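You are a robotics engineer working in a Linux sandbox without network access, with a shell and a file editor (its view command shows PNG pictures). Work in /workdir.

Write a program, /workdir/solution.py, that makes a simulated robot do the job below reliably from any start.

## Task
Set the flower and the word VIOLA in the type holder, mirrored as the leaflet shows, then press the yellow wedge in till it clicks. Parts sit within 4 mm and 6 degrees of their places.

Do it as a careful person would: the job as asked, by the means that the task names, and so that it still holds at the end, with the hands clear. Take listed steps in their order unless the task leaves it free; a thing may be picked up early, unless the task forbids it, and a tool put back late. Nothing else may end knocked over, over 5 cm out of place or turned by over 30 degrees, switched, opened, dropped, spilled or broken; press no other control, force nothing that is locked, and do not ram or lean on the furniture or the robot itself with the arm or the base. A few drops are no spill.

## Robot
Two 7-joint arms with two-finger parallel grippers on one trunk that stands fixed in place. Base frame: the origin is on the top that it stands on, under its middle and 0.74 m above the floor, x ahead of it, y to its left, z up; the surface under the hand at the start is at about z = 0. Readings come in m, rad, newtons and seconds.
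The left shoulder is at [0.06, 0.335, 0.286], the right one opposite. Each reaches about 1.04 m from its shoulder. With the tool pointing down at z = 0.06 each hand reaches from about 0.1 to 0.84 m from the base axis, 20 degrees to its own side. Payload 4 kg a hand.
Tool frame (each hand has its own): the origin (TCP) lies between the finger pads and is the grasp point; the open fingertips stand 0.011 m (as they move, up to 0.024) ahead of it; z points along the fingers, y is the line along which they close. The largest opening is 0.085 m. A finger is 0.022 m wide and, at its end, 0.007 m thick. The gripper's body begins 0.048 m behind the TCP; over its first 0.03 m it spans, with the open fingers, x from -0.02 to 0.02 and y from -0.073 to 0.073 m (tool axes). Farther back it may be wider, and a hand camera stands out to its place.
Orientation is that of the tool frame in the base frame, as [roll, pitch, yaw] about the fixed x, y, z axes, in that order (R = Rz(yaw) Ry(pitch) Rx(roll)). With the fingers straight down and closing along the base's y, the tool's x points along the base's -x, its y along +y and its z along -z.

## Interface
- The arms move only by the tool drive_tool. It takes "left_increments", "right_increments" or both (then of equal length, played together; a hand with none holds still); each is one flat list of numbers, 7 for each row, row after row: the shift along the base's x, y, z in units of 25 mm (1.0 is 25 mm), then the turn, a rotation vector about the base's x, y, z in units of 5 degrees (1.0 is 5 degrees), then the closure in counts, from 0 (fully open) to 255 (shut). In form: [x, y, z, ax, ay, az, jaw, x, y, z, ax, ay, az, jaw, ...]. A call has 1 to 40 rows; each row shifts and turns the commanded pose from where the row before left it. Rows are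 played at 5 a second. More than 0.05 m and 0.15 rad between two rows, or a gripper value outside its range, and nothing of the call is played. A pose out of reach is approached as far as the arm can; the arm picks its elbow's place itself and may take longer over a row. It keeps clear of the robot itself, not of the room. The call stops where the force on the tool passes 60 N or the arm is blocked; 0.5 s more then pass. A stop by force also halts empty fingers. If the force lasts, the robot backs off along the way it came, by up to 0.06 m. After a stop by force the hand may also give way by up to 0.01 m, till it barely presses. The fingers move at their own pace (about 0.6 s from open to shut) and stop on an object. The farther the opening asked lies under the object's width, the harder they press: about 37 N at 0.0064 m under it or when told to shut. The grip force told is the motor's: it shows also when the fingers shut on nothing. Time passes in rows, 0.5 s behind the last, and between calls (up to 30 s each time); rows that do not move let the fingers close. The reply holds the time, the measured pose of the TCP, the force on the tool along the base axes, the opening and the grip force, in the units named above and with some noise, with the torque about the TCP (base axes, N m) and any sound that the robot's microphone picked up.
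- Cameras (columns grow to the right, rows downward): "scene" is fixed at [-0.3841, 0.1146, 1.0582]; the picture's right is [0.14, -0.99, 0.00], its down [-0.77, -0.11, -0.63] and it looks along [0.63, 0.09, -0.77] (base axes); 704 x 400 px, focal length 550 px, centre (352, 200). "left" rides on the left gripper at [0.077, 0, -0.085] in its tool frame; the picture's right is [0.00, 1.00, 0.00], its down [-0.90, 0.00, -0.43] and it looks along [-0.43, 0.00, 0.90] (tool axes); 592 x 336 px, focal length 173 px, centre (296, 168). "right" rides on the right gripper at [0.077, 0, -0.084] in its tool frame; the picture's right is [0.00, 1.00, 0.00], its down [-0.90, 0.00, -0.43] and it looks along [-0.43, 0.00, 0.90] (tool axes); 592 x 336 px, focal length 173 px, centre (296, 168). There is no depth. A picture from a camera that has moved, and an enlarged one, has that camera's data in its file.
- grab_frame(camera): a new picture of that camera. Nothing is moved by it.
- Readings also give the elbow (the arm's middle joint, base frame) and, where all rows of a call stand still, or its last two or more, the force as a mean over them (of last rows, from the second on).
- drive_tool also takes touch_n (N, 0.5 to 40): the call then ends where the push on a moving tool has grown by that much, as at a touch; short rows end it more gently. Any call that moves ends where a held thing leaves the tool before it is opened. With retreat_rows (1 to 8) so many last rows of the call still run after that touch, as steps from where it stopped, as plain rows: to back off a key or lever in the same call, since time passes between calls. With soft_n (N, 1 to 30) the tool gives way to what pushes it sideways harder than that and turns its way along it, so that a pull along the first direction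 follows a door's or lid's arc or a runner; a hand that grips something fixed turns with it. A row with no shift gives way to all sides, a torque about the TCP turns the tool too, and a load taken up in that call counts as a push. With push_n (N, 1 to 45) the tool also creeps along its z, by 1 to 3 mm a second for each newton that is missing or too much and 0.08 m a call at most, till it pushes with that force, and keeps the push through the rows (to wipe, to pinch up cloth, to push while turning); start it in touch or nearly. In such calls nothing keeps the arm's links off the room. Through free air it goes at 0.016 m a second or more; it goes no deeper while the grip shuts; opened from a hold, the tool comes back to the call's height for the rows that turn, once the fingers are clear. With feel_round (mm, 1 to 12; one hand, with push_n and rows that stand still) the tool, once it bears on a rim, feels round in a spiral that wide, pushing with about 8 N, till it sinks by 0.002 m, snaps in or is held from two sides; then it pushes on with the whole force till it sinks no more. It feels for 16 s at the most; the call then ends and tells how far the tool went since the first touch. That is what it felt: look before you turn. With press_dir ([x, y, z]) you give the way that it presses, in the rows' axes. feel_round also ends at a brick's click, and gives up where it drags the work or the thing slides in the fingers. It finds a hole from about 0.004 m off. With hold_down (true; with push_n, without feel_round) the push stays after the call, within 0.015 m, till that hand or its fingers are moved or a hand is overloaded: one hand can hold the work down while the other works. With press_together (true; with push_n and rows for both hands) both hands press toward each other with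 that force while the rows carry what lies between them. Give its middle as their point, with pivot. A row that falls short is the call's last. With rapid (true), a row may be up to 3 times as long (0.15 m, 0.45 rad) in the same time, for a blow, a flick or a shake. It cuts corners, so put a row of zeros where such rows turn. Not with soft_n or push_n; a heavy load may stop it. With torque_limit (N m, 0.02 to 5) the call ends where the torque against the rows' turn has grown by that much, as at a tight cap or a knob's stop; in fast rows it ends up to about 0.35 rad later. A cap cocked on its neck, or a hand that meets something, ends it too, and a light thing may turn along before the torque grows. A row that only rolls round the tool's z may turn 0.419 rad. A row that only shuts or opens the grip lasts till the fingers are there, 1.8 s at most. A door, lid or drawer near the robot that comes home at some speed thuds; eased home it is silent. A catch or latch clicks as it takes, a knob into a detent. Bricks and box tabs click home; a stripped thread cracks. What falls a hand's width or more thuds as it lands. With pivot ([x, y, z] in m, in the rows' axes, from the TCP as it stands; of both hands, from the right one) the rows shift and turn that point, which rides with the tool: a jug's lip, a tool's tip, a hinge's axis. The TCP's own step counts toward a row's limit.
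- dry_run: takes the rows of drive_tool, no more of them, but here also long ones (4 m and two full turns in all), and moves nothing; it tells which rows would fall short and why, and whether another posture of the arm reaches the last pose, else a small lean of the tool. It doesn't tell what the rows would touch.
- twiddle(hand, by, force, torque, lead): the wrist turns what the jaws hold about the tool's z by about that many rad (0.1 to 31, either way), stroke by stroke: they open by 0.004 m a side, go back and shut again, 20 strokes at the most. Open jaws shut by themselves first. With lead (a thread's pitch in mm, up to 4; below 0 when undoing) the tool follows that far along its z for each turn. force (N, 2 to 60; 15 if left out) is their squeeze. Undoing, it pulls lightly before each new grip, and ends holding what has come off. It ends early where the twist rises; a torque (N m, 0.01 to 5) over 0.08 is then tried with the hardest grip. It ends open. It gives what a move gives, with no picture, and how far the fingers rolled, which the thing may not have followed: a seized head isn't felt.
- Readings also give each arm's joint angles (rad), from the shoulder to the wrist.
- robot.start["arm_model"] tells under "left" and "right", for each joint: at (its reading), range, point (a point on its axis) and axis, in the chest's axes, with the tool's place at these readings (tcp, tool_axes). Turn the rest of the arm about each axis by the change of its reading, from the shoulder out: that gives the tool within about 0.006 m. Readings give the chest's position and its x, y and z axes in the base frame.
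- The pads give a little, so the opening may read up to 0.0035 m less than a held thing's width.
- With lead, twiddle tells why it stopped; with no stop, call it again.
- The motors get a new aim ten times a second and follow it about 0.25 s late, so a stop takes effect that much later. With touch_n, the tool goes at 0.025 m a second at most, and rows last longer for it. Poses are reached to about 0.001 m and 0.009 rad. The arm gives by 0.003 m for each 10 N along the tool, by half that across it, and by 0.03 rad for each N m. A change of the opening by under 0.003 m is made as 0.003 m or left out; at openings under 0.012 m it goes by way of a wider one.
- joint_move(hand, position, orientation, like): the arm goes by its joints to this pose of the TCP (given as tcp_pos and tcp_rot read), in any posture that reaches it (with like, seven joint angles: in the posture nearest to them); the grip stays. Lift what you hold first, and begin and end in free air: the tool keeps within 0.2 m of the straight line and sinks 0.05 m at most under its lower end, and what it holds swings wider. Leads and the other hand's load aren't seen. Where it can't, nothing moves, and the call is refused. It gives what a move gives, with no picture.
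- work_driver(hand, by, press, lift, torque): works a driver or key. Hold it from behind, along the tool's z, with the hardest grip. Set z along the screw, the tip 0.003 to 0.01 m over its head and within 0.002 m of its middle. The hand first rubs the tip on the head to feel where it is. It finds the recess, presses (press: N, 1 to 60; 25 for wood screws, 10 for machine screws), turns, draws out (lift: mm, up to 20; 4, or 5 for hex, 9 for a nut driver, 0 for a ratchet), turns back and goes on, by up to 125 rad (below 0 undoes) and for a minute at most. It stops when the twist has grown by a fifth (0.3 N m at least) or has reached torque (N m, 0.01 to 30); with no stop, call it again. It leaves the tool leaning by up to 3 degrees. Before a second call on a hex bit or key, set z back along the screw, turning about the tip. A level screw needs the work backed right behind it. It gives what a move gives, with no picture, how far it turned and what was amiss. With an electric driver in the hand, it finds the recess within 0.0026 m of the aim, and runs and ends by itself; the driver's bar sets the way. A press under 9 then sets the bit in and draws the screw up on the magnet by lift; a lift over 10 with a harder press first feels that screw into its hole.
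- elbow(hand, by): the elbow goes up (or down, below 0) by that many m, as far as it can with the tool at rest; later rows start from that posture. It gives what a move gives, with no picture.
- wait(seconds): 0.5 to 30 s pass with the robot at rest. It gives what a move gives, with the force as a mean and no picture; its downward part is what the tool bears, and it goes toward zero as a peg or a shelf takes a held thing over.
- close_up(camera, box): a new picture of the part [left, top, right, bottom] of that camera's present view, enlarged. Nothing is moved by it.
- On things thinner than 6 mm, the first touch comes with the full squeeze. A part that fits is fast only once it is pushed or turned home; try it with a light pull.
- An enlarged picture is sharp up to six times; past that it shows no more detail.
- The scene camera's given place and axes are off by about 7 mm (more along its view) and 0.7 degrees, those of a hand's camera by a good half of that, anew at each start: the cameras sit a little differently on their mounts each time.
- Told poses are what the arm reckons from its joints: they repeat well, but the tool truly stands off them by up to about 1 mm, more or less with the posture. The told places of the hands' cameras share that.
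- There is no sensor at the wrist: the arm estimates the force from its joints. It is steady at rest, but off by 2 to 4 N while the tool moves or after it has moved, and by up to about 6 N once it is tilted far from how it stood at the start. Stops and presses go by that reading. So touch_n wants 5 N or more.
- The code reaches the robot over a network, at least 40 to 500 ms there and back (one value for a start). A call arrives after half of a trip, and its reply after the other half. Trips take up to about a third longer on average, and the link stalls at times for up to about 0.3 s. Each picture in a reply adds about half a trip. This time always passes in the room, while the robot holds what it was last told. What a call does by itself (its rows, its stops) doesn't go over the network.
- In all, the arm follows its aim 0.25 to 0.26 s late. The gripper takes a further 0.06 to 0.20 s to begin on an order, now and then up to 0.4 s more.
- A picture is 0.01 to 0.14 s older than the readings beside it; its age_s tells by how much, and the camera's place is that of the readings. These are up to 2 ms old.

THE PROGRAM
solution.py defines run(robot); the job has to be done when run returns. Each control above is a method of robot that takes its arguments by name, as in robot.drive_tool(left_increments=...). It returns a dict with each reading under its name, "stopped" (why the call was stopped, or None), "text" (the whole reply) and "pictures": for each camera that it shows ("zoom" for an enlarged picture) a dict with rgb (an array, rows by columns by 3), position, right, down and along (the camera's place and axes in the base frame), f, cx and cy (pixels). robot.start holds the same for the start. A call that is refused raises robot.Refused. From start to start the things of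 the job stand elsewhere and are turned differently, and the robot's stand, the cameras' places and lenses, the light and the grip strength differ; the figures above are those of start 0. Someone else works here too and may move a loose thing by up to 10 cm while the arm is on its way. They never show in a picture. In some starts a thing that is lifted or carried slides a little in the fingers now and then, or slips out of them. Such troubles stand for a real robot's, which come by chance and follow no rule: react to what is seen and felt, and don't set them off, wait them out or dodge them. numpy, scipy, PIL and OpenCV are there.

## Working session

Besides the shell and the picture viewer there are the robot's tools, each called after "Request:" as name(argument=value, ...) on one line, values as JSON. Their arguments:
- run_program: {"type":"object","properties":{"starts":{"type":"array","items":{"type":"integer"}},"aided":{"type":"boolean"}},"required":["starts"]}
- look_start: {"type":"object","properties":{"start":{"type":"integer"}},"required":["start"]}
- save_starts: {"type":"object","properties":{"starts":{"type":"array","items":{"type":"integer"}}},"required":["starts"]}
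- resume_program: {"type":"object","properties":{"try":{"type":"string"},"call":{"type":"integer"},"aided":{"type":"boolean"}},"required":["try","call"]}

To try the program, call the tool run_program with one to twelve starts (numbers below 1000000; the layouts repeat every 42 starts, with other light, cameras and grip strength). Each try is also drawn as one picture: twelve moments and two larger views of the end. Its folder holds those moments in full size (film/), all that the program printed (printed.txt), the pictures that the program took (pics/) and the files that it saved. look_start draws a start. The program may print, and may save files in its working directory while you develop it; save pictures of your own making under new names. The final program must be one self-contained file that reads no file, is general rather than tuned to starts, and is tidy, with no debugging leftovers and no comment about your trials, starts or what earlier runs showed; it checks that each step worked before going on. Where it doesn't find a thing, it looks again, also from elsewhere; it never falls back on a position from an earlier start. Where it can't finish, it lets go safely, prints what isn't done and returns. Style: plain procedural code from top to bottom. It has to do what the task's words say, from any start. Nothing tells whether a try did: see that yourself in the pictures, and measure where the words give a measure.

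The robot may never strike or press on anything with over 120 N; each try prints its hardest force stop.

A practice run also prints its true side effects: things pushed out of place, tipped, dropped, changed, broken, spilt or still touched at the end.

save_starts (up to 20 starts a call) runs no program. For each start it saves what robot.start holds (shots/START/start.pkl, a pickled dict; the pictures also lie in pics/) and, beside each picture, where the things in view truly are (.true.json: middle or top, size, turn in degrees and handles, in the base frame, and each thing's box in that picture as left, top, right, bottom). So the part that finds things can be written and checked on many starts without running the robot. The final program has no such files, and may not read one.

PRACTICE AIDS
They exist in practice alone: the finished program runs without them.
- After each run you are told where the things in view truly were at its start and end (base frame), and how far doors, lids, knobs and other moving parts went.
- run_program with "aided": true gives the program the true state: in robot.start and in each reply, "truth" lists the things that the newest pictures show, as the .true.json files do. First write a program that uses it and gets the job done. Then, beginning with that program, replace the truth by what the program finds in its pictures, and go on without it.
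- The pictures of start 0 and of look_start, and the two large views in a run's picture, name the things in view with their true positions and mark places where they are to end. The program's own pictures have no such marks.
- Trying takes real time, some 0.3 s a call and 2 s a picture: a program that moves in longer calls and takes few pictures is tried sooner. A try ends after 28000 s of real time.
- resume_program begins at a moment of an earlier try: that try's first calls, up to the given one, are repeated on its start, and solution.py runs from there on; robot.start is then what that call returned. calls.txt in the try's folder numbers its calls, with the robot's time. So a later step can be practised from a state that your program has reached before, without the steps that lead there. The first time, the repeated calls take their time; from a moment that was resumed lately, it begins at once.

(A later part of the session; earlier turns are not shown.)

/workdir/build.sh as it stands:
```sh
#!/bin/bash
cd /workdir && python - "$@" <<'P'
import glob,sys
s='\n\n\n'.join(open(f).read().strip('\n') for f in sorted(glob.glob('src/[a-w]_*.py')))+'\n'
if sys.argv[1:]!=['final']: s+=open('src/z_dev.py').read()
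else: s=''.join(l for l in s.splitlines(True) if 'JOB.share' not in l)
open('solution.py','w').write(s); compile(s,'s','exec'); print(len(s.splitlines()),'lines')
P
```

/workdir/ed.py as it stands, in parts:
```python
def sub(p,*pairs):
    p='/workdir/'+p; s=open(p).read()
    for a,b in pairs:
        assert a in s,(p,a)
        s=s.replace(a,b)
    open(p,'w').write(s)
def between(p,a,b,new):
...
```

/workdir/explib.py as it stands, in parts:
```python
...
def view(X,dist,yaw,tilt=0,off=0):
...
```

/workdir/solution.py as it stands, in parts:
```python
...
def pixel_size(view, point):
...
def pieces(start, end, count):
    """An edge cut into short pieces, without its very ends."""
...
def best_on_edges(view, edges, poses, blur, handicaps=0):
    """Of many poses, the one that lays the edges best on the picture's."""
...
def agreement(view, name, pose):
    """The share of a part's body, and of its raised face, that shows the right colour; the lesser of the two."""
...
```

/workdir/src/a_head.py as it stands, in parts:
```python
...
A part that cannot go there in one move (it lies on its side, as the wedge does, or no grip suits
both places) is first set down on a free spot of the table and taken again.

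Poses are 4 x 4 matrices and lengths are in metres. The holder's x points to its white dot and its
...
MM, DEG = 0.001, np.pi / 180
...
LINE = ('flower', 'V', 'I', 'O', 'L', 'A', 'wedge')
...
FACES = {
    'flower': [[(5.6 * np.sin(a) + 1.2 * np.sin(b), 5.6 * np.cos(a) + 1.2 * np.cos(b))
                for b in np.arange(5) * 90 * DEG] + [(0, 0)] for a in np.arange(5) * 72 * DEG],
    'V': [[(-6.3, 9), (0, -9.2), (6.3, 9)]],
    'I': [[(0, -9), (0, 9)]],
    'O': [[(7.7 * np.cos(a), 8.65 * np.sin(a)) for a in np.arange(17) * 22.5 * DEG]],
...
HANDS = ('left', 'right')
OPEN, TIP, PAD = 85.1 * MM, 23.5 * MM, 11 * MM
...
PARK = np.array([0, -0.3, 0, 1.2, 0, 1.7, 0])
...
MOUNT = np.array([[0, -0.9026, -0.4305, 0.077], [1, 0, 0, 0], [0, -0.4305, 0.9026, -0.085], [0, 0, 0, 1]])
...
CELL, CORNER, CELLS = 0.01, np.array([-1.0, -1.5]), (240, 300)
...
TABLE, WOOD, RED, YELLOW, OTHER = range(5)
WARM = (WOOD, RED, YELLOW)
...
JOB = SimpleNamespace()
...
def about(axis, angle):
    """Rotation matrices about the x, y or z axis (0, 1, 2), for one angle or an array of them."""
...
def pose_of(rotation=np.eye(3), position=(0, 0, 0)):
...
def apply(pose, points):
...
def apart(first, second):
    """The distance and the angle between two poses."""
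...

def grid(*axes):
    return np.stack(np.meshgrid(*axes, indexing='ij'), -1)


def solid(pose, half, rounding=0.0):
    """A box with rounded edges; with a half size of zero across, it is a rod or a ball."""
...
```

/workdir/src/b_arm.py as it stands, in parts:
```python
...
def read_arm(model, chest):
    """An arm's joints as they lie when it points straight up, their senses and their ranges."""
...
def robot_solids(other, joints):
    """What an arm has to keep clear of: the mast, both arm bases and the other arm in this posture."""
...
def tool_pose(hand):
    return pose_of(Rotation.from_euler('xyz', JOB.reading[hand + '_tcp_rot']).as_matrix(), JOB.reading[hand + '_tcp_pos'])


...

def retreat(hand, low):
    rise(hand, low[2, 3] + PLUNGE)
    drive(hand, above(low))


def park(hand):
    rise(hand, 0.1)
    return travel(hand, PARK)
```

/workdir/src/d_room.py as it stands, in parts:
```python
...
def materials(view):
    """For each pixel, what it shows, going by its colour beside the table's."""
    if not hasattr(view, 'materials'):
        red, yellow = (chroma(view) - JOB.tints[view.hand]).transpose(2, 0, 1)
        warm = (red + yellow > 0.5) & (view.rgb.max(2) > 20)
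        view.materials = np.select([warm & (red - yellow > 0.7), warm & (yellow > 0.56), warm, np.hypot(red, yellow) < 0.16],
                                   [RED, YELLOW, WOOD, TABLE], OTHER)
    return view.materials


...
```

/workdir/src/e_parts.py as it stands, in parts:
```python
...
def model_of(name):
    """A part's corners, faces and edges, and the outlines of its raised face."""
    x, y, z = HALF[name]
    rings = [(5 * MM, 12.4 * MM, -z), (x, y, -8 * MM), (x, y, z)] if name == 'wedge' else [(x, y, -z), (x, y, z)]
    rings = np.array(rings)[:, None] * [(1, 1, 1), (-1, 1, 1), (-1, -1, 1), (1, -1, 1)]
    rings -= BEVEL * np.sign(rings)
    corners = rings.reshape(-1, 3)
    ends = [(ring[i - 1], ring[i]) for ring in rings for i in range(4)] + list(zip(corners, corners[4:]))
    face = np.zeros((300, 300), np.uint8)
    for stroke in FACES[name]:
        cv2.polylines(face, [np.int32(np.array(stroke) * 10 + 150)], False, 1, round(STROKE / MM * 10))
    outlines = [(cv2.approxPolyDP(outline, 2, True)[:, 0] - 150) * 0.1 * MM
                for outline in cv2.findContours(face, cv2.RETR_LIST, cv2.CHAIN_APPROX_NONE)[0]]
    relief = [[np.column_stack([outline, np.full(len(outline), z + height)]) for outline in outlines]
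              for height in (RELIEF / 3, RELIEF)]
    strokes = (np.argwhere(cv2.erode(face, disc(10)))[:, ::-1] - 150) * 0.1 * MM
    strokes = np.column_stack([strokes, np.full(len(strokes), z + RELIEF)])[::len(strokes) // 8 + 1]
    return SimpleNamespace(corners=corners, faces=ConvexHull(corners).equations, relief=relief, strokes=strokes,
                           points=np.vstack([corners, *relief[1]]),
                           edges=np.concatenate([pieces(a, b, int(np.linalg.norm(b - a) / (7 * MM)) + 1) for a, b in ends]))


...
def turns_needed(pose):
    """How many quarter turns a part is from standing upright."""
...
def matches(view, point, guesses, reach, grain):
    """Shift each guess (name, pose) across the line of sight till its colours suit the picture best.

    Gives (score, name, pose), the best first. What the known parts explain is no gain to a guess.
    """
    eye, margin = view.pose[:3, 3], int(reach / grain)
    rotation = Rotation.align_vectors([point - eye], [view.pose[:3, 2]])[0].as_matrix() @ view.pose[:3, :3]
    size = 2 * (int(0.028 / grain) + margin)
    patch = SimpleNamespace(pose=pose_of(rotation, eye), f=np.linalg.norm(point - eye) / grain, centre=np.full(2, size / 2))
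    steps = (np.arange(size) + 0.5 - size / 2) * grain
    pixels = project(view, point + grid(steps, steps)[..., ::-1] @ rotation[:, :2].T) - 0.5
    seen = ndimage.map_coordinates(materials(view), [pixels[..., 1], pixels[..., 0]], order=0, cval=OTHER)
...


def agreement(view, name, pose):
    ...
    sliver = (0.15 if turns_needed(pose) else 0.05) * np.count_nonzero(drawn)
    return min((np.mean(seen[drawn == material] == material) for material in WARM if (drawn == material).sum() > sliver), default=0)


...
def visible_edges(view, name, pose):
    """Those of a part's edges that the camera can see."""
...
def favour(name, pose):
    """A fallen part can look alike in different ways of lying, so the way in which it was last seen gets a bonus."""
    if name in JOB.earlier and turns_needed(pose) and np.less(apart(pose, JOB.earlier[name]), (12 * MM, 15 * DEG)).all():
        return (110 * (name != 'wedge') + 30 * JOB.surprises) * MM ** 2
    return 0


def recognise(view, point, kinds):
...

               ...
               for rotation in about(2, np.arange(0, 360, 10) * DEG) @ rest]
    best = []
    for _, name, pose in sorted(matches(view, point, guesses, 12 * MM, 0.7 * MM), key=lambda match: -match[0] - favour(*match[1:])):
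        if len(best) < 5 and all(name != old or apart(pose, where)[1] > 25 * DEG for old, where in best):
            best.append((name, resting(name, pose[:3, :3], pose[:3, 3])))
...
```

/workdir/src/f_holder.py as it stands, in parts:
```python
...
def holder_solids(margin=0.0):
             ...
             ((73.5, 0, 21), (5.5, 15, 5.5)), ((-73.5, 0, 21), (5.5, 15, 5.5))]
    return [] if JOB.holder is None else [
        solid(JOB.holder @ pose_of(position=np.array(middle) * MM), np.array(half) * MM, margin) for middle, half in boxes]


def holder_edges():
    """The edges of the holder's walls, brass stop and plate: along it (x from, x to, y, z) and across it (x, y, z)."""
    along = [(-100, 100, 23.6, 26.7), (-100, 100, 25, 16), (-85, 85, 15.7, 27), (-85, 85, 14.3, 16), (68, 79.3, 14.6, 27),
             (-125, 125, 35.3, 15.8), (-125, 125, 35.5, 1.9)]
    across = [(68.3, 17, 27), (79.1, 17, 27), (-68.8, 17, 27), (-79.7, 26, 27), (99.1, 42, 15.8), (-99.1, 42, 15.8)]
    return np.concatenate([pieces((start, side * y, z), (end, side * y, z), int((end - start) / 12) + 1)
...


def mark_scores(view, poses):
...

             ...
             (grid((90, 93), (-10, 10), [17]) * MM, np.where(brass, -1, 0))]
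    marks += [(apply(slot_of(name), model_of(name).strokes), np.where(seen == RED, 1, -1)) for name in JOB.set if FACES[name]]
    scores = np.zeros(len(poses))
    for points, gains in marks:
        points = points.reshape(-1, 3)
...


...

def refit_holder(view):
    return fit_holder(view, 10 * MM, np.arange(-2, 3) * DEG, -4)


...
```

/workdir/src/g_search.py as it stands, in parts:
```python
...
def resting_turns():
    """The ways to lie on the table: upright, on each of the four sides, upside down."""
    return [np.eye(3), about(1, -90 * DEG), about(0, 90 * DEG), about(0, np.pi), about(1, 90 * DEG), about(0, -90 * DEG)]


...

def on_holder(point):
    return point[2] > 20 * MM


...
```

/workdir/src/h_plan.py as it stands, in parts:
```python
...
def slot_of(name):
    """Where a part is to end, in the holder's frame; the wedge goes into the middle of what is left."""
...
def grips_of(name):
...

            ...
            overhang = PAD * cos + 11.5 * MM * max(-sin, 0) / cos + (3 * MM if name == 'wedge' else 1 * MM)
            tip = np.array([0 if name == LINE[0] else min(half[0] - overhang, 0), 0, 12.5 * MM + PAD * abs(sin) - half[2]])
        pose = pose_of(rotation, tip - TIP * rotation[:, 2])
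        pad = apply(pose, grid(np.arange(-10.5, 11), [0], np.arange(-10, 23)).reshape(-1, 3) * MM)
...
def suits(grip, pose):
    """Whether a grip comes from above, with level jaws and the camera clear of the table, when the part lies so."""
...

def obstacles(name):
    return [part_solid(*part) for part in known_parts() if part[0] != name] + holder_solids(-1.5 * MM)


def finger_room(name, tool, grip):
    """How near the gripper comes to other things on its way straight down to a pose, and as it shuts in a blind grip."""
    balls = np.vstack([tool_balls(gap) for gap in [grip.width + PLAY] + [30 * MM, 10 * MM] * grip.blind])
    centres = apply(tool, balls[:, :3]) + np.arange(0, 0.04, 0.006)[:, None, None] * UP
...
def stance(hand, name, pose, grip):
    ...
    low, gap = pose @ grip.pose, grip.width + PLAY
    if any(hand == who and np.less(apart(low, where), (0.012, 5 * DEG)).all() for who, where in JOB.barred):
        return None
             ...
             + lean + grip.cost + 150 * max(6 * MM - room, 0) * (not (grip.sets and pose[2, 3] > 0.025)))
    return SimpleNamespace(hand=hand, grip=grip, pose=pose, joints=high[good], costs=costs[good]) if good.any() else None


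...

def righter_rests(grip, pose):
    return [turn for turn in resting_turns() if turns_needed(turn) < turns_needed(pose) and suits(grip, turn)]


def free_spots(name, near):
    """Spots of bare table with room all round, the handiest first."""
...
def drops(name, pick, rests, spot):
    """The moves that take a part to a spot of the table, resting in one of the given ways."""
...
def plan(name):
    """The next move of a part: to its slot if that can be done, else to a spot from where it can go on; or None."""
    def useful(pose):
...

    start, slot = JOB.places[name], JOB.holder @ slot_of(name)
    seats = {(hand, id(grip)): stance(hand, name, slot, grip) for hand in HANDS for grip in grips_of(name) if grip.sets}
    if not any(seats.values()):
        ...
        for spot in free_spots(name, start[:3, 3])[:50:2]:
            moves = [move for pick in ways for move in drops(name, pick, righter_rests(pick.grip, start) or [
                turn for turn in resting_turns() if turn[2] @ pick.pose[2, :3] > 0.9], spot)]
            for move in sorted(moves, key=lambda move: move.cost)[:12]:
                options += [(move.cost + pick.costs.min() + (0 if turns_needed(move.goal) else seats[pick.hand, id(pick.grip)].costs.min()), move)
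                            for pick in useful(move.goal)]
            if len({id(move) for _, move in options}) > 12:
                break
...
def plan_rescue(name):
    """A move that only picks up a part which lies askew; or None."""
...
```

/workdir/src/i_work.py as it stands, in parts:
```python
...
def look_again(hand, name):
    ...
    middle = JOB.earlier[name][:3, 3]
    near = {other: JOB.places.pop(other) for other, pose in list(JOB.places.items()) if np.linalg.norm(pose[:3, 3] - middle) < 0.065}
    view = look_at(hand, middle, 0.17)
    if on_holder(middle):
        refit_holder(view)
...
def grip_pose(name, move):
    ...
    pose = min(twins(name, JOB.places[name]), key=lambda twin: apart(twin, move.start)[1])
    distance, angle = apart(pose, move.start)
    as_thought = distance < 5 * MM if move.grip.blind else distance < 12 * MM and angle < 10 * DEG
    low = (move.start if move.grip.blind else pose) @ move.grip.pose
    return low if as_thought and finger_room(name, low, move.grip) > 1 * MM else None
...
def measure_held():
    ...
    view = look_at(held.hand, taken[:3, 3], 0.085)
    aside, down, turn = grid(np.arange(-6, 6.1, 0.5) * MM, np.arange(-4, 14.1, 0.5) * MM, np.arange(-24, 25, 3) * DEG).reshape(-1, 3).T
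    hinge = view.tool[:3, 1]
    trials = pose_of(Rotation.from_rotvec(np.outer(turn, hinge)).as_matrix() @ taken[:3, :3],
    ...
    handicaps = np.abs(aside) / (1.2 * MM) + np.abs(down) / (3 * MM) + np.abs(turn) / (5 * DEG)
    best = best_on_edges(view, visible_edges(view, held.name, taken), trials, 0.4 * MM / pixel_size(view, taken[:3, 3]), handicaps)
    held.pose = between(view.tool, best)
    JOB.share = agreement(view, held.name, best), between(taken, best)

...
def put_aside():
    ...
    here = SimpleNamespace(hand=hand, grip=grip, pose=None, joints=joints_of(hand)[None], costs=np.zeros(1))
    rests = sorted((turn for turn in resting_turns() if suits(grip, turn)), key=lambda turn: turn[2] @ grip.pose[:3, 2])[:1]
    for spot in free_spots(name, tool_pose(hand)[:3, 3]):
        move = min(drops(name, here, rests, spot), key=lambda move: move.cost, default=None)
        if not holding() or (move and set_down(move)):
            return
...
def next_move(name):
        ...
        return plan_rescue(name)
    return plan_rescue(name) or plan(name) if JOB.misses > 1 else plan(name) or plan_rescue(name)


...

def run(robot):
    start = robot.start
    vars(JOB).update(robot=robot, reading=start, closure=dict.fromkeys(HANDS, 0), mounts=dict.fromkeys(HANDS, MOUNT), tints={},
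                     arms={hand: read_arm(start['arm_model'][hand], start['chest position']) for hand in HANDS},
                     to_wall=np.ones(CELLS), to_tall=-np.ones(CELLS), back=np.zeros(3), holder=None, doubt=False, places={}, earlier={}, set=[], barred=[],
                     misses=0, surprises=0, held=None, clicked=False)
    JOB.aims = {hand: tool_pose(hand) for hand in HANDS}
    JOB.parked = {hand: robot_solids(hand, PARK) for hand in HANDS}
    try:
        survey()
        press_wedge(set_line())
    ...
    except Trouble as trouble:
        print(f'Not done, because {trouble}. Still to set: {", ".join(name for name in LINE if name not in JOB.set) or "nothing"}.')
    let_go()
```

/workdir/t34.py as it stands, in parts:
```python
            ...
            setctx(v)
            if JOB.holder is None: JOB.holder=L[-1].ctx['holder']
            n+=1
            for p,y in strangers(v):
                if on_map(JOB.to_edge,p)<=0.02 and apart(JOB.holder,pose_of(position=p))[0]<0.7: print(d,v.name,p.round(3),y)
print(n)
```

```bash
cd /workdir && cp -r src /tmp/src_bak4 && cat ed.py && cat > /tmp/tidy.py <<'P'
import sys; sys.path.insert(0,'/workdir')
from ed import sub
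sub('src/a_head.py',
 ("both places) is first set down on a free spot of the table and taken again.\n",
  "both places) is first set down on a free spot of the table and taken again. A part that has slipped\nout of the fingers or was moved is sought anew, also on the holder, and goes the same way.\n"))
sub('src/b_arm.py',
 ("""    return pose_of(Rotation.from_euler('xyz', JOB.reading[hand + '_tcp_rot']).as_matrix(), JOB.reading[hand + '_tcp_pos'])
""","""    rotation = Rotation.from_euler('xyz', JOB.reading[hand + '_tcp_rot']).as_matrix()
    return pose_of(rotation, JOB.reading[hand + '_tcp_pos'])
"""),
 ("def retreat(hand, low):\n", 'def retreat(hand, low):\n    """Go back from a low pose to where the tool waits over it."""\n'),
 ("def park(hand):\n", 'def park(hand):\n    """Take a hand out of the other one\'s way; tells whether it got there."""\n'))
sub('src/d_room.py',
 ("""        view.materials = np.select([warm & (red - yellow > 0.7), warm & (yellow > 0.56), warm, np.hypot(red, yellow) < 0.16],
                                   [RED, YELLOW, WOOD, TABLE], OTHER)
""","""        tests = [warm & (red - yellow > 0.7), warm & (yellow > 0.56), warm, np.hypot(red, yellow) < 0.16]
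        view.materials = np.select(tests, [RED, YELLOW, WOOD, TABLE], OTHER)
"""))
sub('src/e_parts.py',
 ("""    return SimpleNamespace(corners=corners, faces=ConvexHull(corners).equations, relief=relief, strokes=strokes,
                           points=np.vstack([corners, *relief[1]]),
                           edges=np.concatenate([pieces(a, b, int(np.linalg.norm(b - a) / (7 * MM)) + 1) for a, b in ends]))
""","""    edges = np.concatenate([pieces(a, b, int(np.linalg.norm(b - a) / (7 * MM)) + 1) for a, b in ends])
    return SimpleNamespace(corners=corners, faces=ConvexHull(corners).equations, edges=edges, relief=relief,
                           strokes=strokes, points=np.vstack([corners, *relief[1]]))
"""),
 ("""    patch = SimpleNamespace(pose=pose_of(rotation, eye), f=np.linalg.norm(point - eye) / grain, centre=np.full(2, size / 2))
""","""    patch = SimpleNamespace(pose=pose_of(rotation, eye), f=np.linalg.norm(point - eye) / grain,
                            centre=np.full(2, size / 2))
"""),
 ("""    return min((np.mean(seen[drawn == material] == material) for material in WARM if (drawn == material).sum() > sliver), default=0)
""","""    shown = [material for material in WARM if (drawn == material).sum() > sliver]
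    return min((np.mean(seen[drawn == material] == material) for material in shown), default=0)
"""),
 ("""    if name in JOB.earlier and turns_needed(pose) and np.less(apart(pose, JOB.earlier[name]), (12 * MM, 15 * DEG)).all():
        return (110 * (name != 'wedge') + 30 * JOB.surprises) * MM ** 2
    return 0
""","""    if name in JOB.earlier and turns_needed(pose) and close_to(pose, JOB.earlier[name], 12 * MM, 15 * DEG):
        return (110 * (name != 'wedge') + 30 * JOB.surprises) * MM ** 2
    return 0
"""),
 ("""    best = []
    for _, name, pose in sorted(matches(view, point, guesses, 12 * MM, 0.7 * MM), key=lambda match: -match[0] - favour(*match[1:])):
""","""    found, best = matches(view, point, guesses, 12 * MM, 0.7 * MM), []
    for _, name, pose in sorted(found, key=lambda match: -match[0] - favour(*match[1:])):
"""))
sub('src/a_head.py',
 ("def grid(*axes):\n", """def close_to(first, second, distance, angle):
    return np.less(apart(first, second), (distance, angle)).all()


def grid(*axes):
"""))
sub('src/f_holder.py',
 ("""    return [] if JOB.holder is None else [
        solid(JOB.holder @ pose_of(position=np.array(middle) * MM), np.array(half) * MM, margin) for middle, half in boxes]
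""","""    if JOB.holder is None:
        return []
    return [solid(JOB.holder @ pose_of(position=middle), half, margin) for middle, half in np.array(boxes) * MM]
"""),
 ("""    along = [(-100, 100, 23.6, 26.7), (-100, 100, 25, 16), (-85, 85, 15.7, 27), (-85, 85, 14.3, 16), (68, 79.3, 14.6, 27),
             (-125, 125, 35.3, 15.8), (-125, 125, 35.5, 1.9)]
""","""    along = [(-100, 100, 23.6, 26.7), (-100, 100, 25, 16), (-85, 85, 15.7, 27), (-85, 85, 14.3, 16),
             (68, 79.3, 14.6, 27), (-125, 125, 35.3, 15.8), (-125, 125, 35.5, 1.9)]
"""),
 ("""    marks += [(apply(slot_of(name), model_of(name).strokes), np.where(seen == RED, 1, -1)) for name in JOB.set if FACES[name]]
""","""    marks += [(apply(slot_of(name), model_of(name).strokes), np.where(seen == RED, 1, -1))
              for name in JOB.set if FACES[name]]
"""),
 ("def refit_holder(view):\n", 'def refit_holder(view):\n    """Measure the holder anew, near to where it was; tells whether it is still there."""\n'))
sub('src/g_search.py',
 ("""    return [np.eye(3), about(1, -90 * DEG), about(0, 90 * DEG), about(0, np.pi), about(1, 90 * DEG), about(0, -90 * DEG)]
""","""    return [about(axis, angle * DEG) for axis, angle in ((0, 0), (1, -90), (0, 90), (0, 180), (1, 90), (0, -90))]
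"""),
 ("def on_holder(point):\n", 'def on_holder(point):\n    """Whether a part with its middle at this point lies too high to be on the table."""\n'))
sub('src/h_plan.py',
 ("""            tip = np.array([0 if name == LINE[0] else min(half[0] - overhang, 0), 0, 12.5 * MM + PAD * abs(sin) - half[2]])
""","""            aside = 0 if name == LINE[0] else min(half[0] - overhang, 0)
            tip = np.array([aside, 0, 12.5 * MM + PAD * abs(sin) - half[2]])
"""),
 ('''    """How near the gripper comes to other things on its way straight down to a pose, and as it shuts in a blind grip."""
''','''    """How near the gripper comes to other things on its way down to a pose, and as it shuts in a blind grip."""
'''),
 ("""    return SimpleNamespace(hand=hand, grip=grip, pose=pose, joints=high[good], costs=costs[good]) if good.any() else None
""","""    if not good.any():
        return None
    return SimpleNamespace(hand=hand, grip=grip, pose=pose, joints=high[good], costs=costs[good])
"""),
 ("np.less(apart(low, where), (0.012, 5 * DEG)).all()", "close_to(low, where, 12 * MM, 5 * DEG)"),
 ("def obstacles(name):\n", 'def obstacles(name):\n    """The holder and all known parts but this one."""\n'),
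 ("def righter_rests(grip, pose):\n", 'def righter_rests(grip, pose):\n    """The ways to put a part down in this grip that leave it nearer to upright than it is."""\n'),
 ("""    start, slot = JOB.places[name], JOB.holder @ slot_of(name)
""","""    def onward_cost(pick):
        return pick.costs.min() + (0 if turns_needed(pick.pose) else seats[pick.hand, id(pick.grip)].costs.min())

    def rests(pick):
        return righter_rests(pick.grip, start) or [turn for turn in resting_turns() if turn[2] @ pick.pose[2, :3] > 0.9]

    start, slot = JOB.places[name], JOB.holder @ slot_of(name)
"""),
 ("""            moves = [move for pick in ways for move in drops(name, pick, righter_rests(pick.grip, start) or [
                turn for turn in resting_turns() if turn[2] @ pick.pose[2, :3] > 0.9], spot)]
""","""            moves = [move for pick in ways for move in drops(name, pick, rests(pick), spot)]
"""),
 ("""                options += [(move.cost + pick.costs.min() + (0 if turns_needed(move.goal) else seats[pick.hand, id(pick.grip)].costs.min()), move)
                            for pick in useful(move.goal)]
""","""                options += [(move.cost + onward_cost(pick), move) for pick in useful(move.goal)]
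"""))
sub('src/i_work.py',
 ("""    near = {other: JOB.places.pop(other) for other, pose in list(JOB.places.items()) if np.linalg.norm(pose[:3, 3] - middle) < 0.065}
""","""    near = {other: JOB.places.pop(other) for other, pose in list(JOB.places.items())
            if np.linalg.norm(pose[:3, 3] - middle) < 0.065}
"""),
 ("""    distance, angle = apart(pose, move.start)
    as_thought = distance < 5 * MM if move.grip.blind else distance < 12 * MM and angle < 10 * DEG
""","""    as_thought = close_to(pose, move.start, *((5 * MM, np.inf) if move.grip.blind else (12 * MM, 10 * DEG)))
"""),
 ("""    aside, down, turn = grid(np.arange(-6, 6.1, 0.5) * MM, np.arange(-4, 14.1, 0.5) * MM, np.arange(-24, 25, 3) * DEG).reshape(-1, 3).T
""","""    slips = grid(np.arange(-6, 6.1, 0.5) * MM, np.arange(-4, 14.1, 0.5) * MM, np.arange(-24, 25, 3) * DEG)
    aside, down, turn = slips.reshape(-1, 3).T
"""),
 ("""    best = best_on_edges(view, visible_edges(view, held.name, taken), trials, 0.4 * MM / pixel_size(view, taken[:3, 3]), handicaps)
    held.pose = between(view.tool, best)
""","""    edges, blur = visible_edges(view, held.name, taken), 0.4 * MM / pixel_size(view, taken[:3, 3])
    held.pose = between(view.tool, best_on_edges(view, edges, trials, blur, handicaps))
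"""),
 ("""    rests = sorted((turn for turn in resting_turns() if suits(grip, turn)), key=lambda turn: turn[2] @ grip.pose[:3, 2])[:1]
    for spot in free_spots(name, tool_pose(hand)[:3, 3]):
        move = min(drops(name, here, rests, spot), key=lambda move: move.cost, default=None)
""","""    rests = sorted((turn for turn in resting_turns() if suits(grip, turn)), key=lambda turn: turn[2] @ grip.pose[:3, 2])
    for spot in free_spots(name, tool_pose(hand)[:3, 3]):
        move = min(drops(name, here, rests[:1], spot), key=lambda move: move.cost, default=None)
"""),
 ("""    return plan_rescue(name) or plan(name) if JOB.misses > 1 else plan(name) or plan_rescue(name)
""","""    if JOB.misses > 1:
        return plan_rescue(name) or plan(name)
    return plan(name) or plan_rescue(name)
"""),
 ("""def run(robot):
    start = robot.start
    vars(JOB).update(robot=robot, reading=start, closure=dict.fromkeys(HANDS, 0), mounts=dict.fromkeys(HANDS, MOUNT), tints={},
                     arms={hand: read_arm(start['arm_model'][hand], start['chest position']) for hand in HANDS},
                     to_wall=np.ones(CELLS), to_tall=-np.ones(CELLS), back=np.zeros(3), holder=None, doubt=False, places={}, earlier={}, set=[], barred=[],
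                     misses=0, surprises=0, held=None, clicked=False)
    JOB.aims = {hand: tool_pose(hand) for hand in HANDS}
    JOB.parked = {hand: robot_solids(hand, PARK) for hand in HANDS}
    try:
""",'''def begin(robot):
    """Set up what is known before anything has been seen."""
    start = robot.start
    JOB.robot, JOB.reading = robot, start
    JOB.arms = {hand: read_arm(start['arm_model'][hand], start['chest position']) for hand in HANDS}
    JOB.aims = {hand: tool_pose(hand) for hand in HANDS}
    JOB.parked = {hand: robot_solids(hand, PARK) for hand in HANDS}
    JOB.closure, JOB.mounts, JOB.tints = dict.fromkeys(HANDS, 0), dict.fromkeys(HANDS, MOUNT), {}
    JOB.to_wall, JOB.to_tall, JOB.back = np.ones(CELLS), -np.ones(CELLS), np.zeros(3)
    JOB.holder, JOB.places, JOB.earlier, JOB.set, JOB.held = None, {}, {}, [], None
    JOB.barred, JOB.misses, JOB.surprises, JOB.doubt, JOB.clicked = [], 0, 0, False, False


def run(robot):
    """Survey the table, set the line, press the wedge in, check the result and take the hands away."""
    begin(robot)
    try:
'''),
 ("""        print(f'Not done, because {trouble}. Still to set: {", ".join(name for name in LINE if name not in JOB.set) or "nothing"}.')
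""","""        print(f'Not done, because {trouble}. Still to set: {", ".join(LINE[len(JOB.set):]) or "nothing"}.')
"""))
P
python /tmp/tidy.py && ./build.sh final && awk 'length>120 {print FNR": "length}' solution.py; cat src/z_dev.py; grep -n "JOB.share" src/*.py
```

```text
def sub(p,*pairs):
    p='/workdir/'+p; s=open(p).read()
    for a,b in pairs:
        assert a in s,(p,a)
        s=s.replace(a,b)
    open(p,'w').write(s)
def between(p,a,b,new):
    p='/workdir/'+p; s=open(p).read(); i=s.index(a); j=s.index(b,i+1) if b else len(s)
    open(p,'w').write(s[:i]+new+s[j:])
1447 lines

# ================= DEV ONLY
import pickle as _pk, time as _tm, warnings as _wn
_wn.simplefilter('ignore',UserWarning)
_LOG=[]; _OUT=None
_NM={'flower':'flower block','wedge':'yellow wedge','holder':'type holder',**{c:f'letter {c.lower()} block' for c in 'VIOLATF'}}
def dbg(*a):
    if _OUT: print('%6.1f'%JOB.reading['t'],*a,file=_OUT,flush=True)
def _wrap(name,show=None,pre=None):
    f=globals()[name]
    def g(*a,**k):
        if pre: dbg('>',name,pre(*a,**k))
        t=_tm.process_time(); r=f(*a,**k)
        if show:
            try: dbg(name,show(r,*a,**k),'cpu %.1f'%(_tm.process_time()-t) if _tm.process_time()-t>2 else '')
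            except Exception as e: dbg(name,'dbgerr',repr(e))
        return r
    globals()[name]=g
def _ps(T):
    if T is None: return None
    return '(%.1f %.1f %.1f|%.1f %.1f %.1f)'%(*(T[:3,3]*1000),*Rotation.from_matrix(T[:3,:3]).as_euler('xyz',degrees=True))
def _pv(T):
    return '(%.1f %.1f %.1f|%.1f %.1f %.1f)'%(*(T[:3,3]*1000),*Rotation.from_matrix(T[:3,:3]).as_rotvec(degrees=True))
def _tr(name,pose):
    t=_TR.get(_NM[name])
    if t is None or pose is None: return ''
    yaw=(np.degrees(np.arctan2(pose[1,1],pose[0,1]))-90-t['yaw']+90)%180-90
    return 'TE(%.1f %.1f|%.1f) z%.1f'%(*((pose[:2,3]-t['centre'][:2])*1000),yaw,t['centre'][2]*1000)
def _look(r,hand,box=None):
    r.truth=_TR.copy(); r.t=JOB.reading['t']; r.gap=gap_of(hand); r.name='%d%s'%(len(_LOG),hand[0]); r.reading={k:v for k,v in JOB.reading.items() if k.startswith(('left','right')) or k=='t'}
    r.ctx={k:_pk.loads(_pk.dumps(getattr(JOB,k,None))) for k in ('places','holder','set','held')}; r.who=_who(); _LOG.append(r); return r.name,r.who
def _who():
    import sys; f=sys._getframe(); n=[]
    while f: n.append(f.f_code.co_name); f=f.f_back
    return [x for x in n if x not in ('g','_who','_look','look','look_at')][0]
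_TR={}
class _Rob:
    def __init__(s,r): s._r=r
    def __getattr__(s,n):
        f=getattr(s._r,n)
        if n in('start','Refused'): return f
        def g(**k):
            try: r=f(**k)
            except s._r.Refused as e: dbg('REFUSED',n,e); raise
            if 'truth' in r and r.get('pictures'): _TR.clear(); _TR.update({t['name']:t for t in r['truth']})
            ex=[l[:170] for l in r['text'].split('\n') if 'joints allow' not in l and 'times; it has' not in l and 'every row is' not in l and 'changed by as much' not in l and 'taken' not in l and l and not l.startswith(('left_','right_','t:','chest','truth'))]
            if ex: dbg('   TEXT',n,ex)
            if n=='joint_move':
                dq=np.array(r[k['hand']+'_joint angles'])-k['like']
                if np.abs(dq).max()>0.15: dbg('   DQ',dq.round(2))
            return r
        return g
def _tilt(T): return round(np.degrees(np.arccos(min(1,-T[2,2])))*np.sign(T[2,0]))
def _sh(): return [_pv(x) if np.ndim(x)==2 else round(float(x),2) for x in JOB.share]
_wrap('look',_look)
_wrap('drive',lambda r,h,goal,*a,**k:(h[0],'z%.1f'%(goal[2,3]*1000),'err',((tool_pose(h)-goal)[:3,3]*1000).round(1).tolist(),'F',JOB.reading[h+'_contact_force'],'gap',gap_of(h),'STOP' if JOB.reading['stopped'] else '',k))
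_wrap('set_jaws',lambda r,h,g:(h[0],round(g*1000,1),gap_of(h),JOB.reading[h+'_finger_force']))
_wrap('travel',lambda r,h,q:(h[0],r,q.round(2).tolist(),_ps(tool_pose(h))))
_wrap('route',lambda r,h,q,a:None if r is None else len(r))
_wrap('calibrate',lambda r,h:(h,r,_pv(between(MOUNT,JOB.mounts[h]))))
_wrap('next_move',lambda m,n:'NOPLAN' if m is None else (n,m.hand,'sets' if m.sets else 'BLIND' if m.grip.blind else 'STAGE',round(m.grip.width*1000),_tilt(m.start@m.grip.pose),_tilt(m.goal@m.grip.pose),_ps(m.start),_ps(m.goal),round(float(m.cost),1)))
_wrap('take',lambda r,n,m:(n,r))
_wrap('seat',lambda r,m:r)
_wrap('set_down',lambda r,m:r)
_wrap('lower',lambda r,g:round(r*1000,1))
_wrap('measure_held',lambda r:(_sh(),_tr(JOB.held.name,tool_pose(JOB.held.hand)@JOB.held.pose)))
_wrap('fit_holder',lambda r,*a:(r,_sh(),_ps(JOB.holder),_tr('holder',JOB.holder)))
_wrap('seen_set',lambda r,v,n,l:(n,bool(r),_sh(),_tr('holder',JOB.holder)))
_wrap('recognise',lambda r,v,p,k:(r[1],len(k),round(r[0]*1e6),round(float(agreement(v,r[1],r[2])),2),round(float(fit_part(v,r[1],r[2],np.zeros(6))[1]),2)))
_ident=identify
def identify(view,point,yellow):
    old=dict(JOB.places); r=_ident(view,point,yellow)
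    dbg('identify',(point[:2]*1000).round().tolist(),yellow,r,[(n,_ps(p),round(float(agreement(view,n,p)),2),_tr(n,p)) for n,p in JOB.places.items() if old.get(n) is not p])
    return r
for _n in ('put_aside','review','inspect','let_go','press_wedge','search'): _wrap(_n,None,lambda *a:a)
_DROP=False
_lower=lower; _dropped=set()
def lower(goal):
    name=JOB.held.name; rng=np.random.default_rng(int(JOB.robot.start['pictures']['scene']['rgb'].sum())%100000+LINE.index(name))
    if _DROP and name not in _dropped and on_holder(goal[:3,3]) and rng.random()<0.45:
        _dropped.add(name); hand=JOB.held.hand; low=goal@np.linalg.inv(JOB.held.pose)
        drive(hand,shifted(low,np.r_[rng.normal(0,0.006,2),rng.uniform(0.04,0.08)])); dbg('> FORCEDROP')
        set_jaws(hand,JOB.held.grip.width+0.008); set_jaws(hand,0)
    return _lower(goal)
_run=run
def run(robot):
    global _OUT
    _OUT=open('out.txt','w')
    try: _run(_Rob(robot))
    finally: dbg('END cpu',round(_tm.process_time())); _pk.dump((_LOG,robot.start,{k:v for k,v in vars(JOB).items() if k!='robot'}),open('log.pkl','wb'))
src/f_holder.py:63:    JOB.share = share, scores.max()
src/i_work.py:82:    JOB.share = agreement(view, held.name, best), between(taken, best)
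src/i_work.py:179:    JOB.share = agreement(view, name, pose), *(offset / MM)
src/i_work.py:193:        JOB.share = sample(materials(view) == YELLOW, project(view, top)).mean(), 0, 0
src/z_dev.py:54:def _sh(): return [_pv(x) if np.ndim(x)==2 else round(float(x),2) for x in JOB.share]
```

```bash
cd /workdir && python - <<'P'
from ed import sub
sub('src/i_work.py',("agreement(view, held.name, best), between(taken, best)","agreement(view, held.name, view.tool @ held.pose), between(taken, view.tool @ held.pose)"))
P
./build.sh && sed -n 70,90p src/i_work.py && python -m pyflakes solution.py 2>/dev/null | head
```

```text
1541 lines
    """See how the held part sits between the pads, since it may have slid or turned."""
    held = JOB.held
    taken = tool_pose(held.hand) @ np.linalg.inv(held.grip.pose)
    view = look_at(held.hand, taken[:3, 3], 0.085)
    slips = grid(np.arange(-6, 6.1, 0.5) * MM, np.arange(-4, 14.1, 0.5) * MM, np.arange(-24, 25, 3) * DEG)
    aside, down, turn = slips.reshape(-1, 3).T
    hinge = view.tool[:3, 1]
    trials = pose_of(Rotation.from_rotvec(np.outer(turn, hinge)).as_matrix() @ taken[:3, :3],
                     taken[:3, 3] + np.outer(aside, np.cross(hinge, UP)) - np.outer(down, UP))
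    handicaps = np.abs(aside) / (1.2 * MM) + np.abs(down) / (3 * MM) + np.abs(turn) / (5 * DEG)
    edges, blur = visible_edges(view, held.name, taken), 0.4 * MM / pixel_size(view, taken[:3, 3])
    held.pose = between(view.tool, best_on_edges(view, edges, trials, blur, handicaps))
    JOB.share = agreement(view, held.name, view.tool @ held.pose), between(taken, view.tool @ held.pose)


def lower(goal):
    """Bring the held part straight down to a pose until it bears on something; tells how far above the pose it is."""
    hand, low = JOB.held.hand, goal @ np.linalg.inv(JOB.held.pose)
    drive(hand, shifted(low, PLUNGE * UP))
    if holding():
        drive(hand, shifted(low, -9 * MM * UP), 3 * MM, touch_n=6)
```

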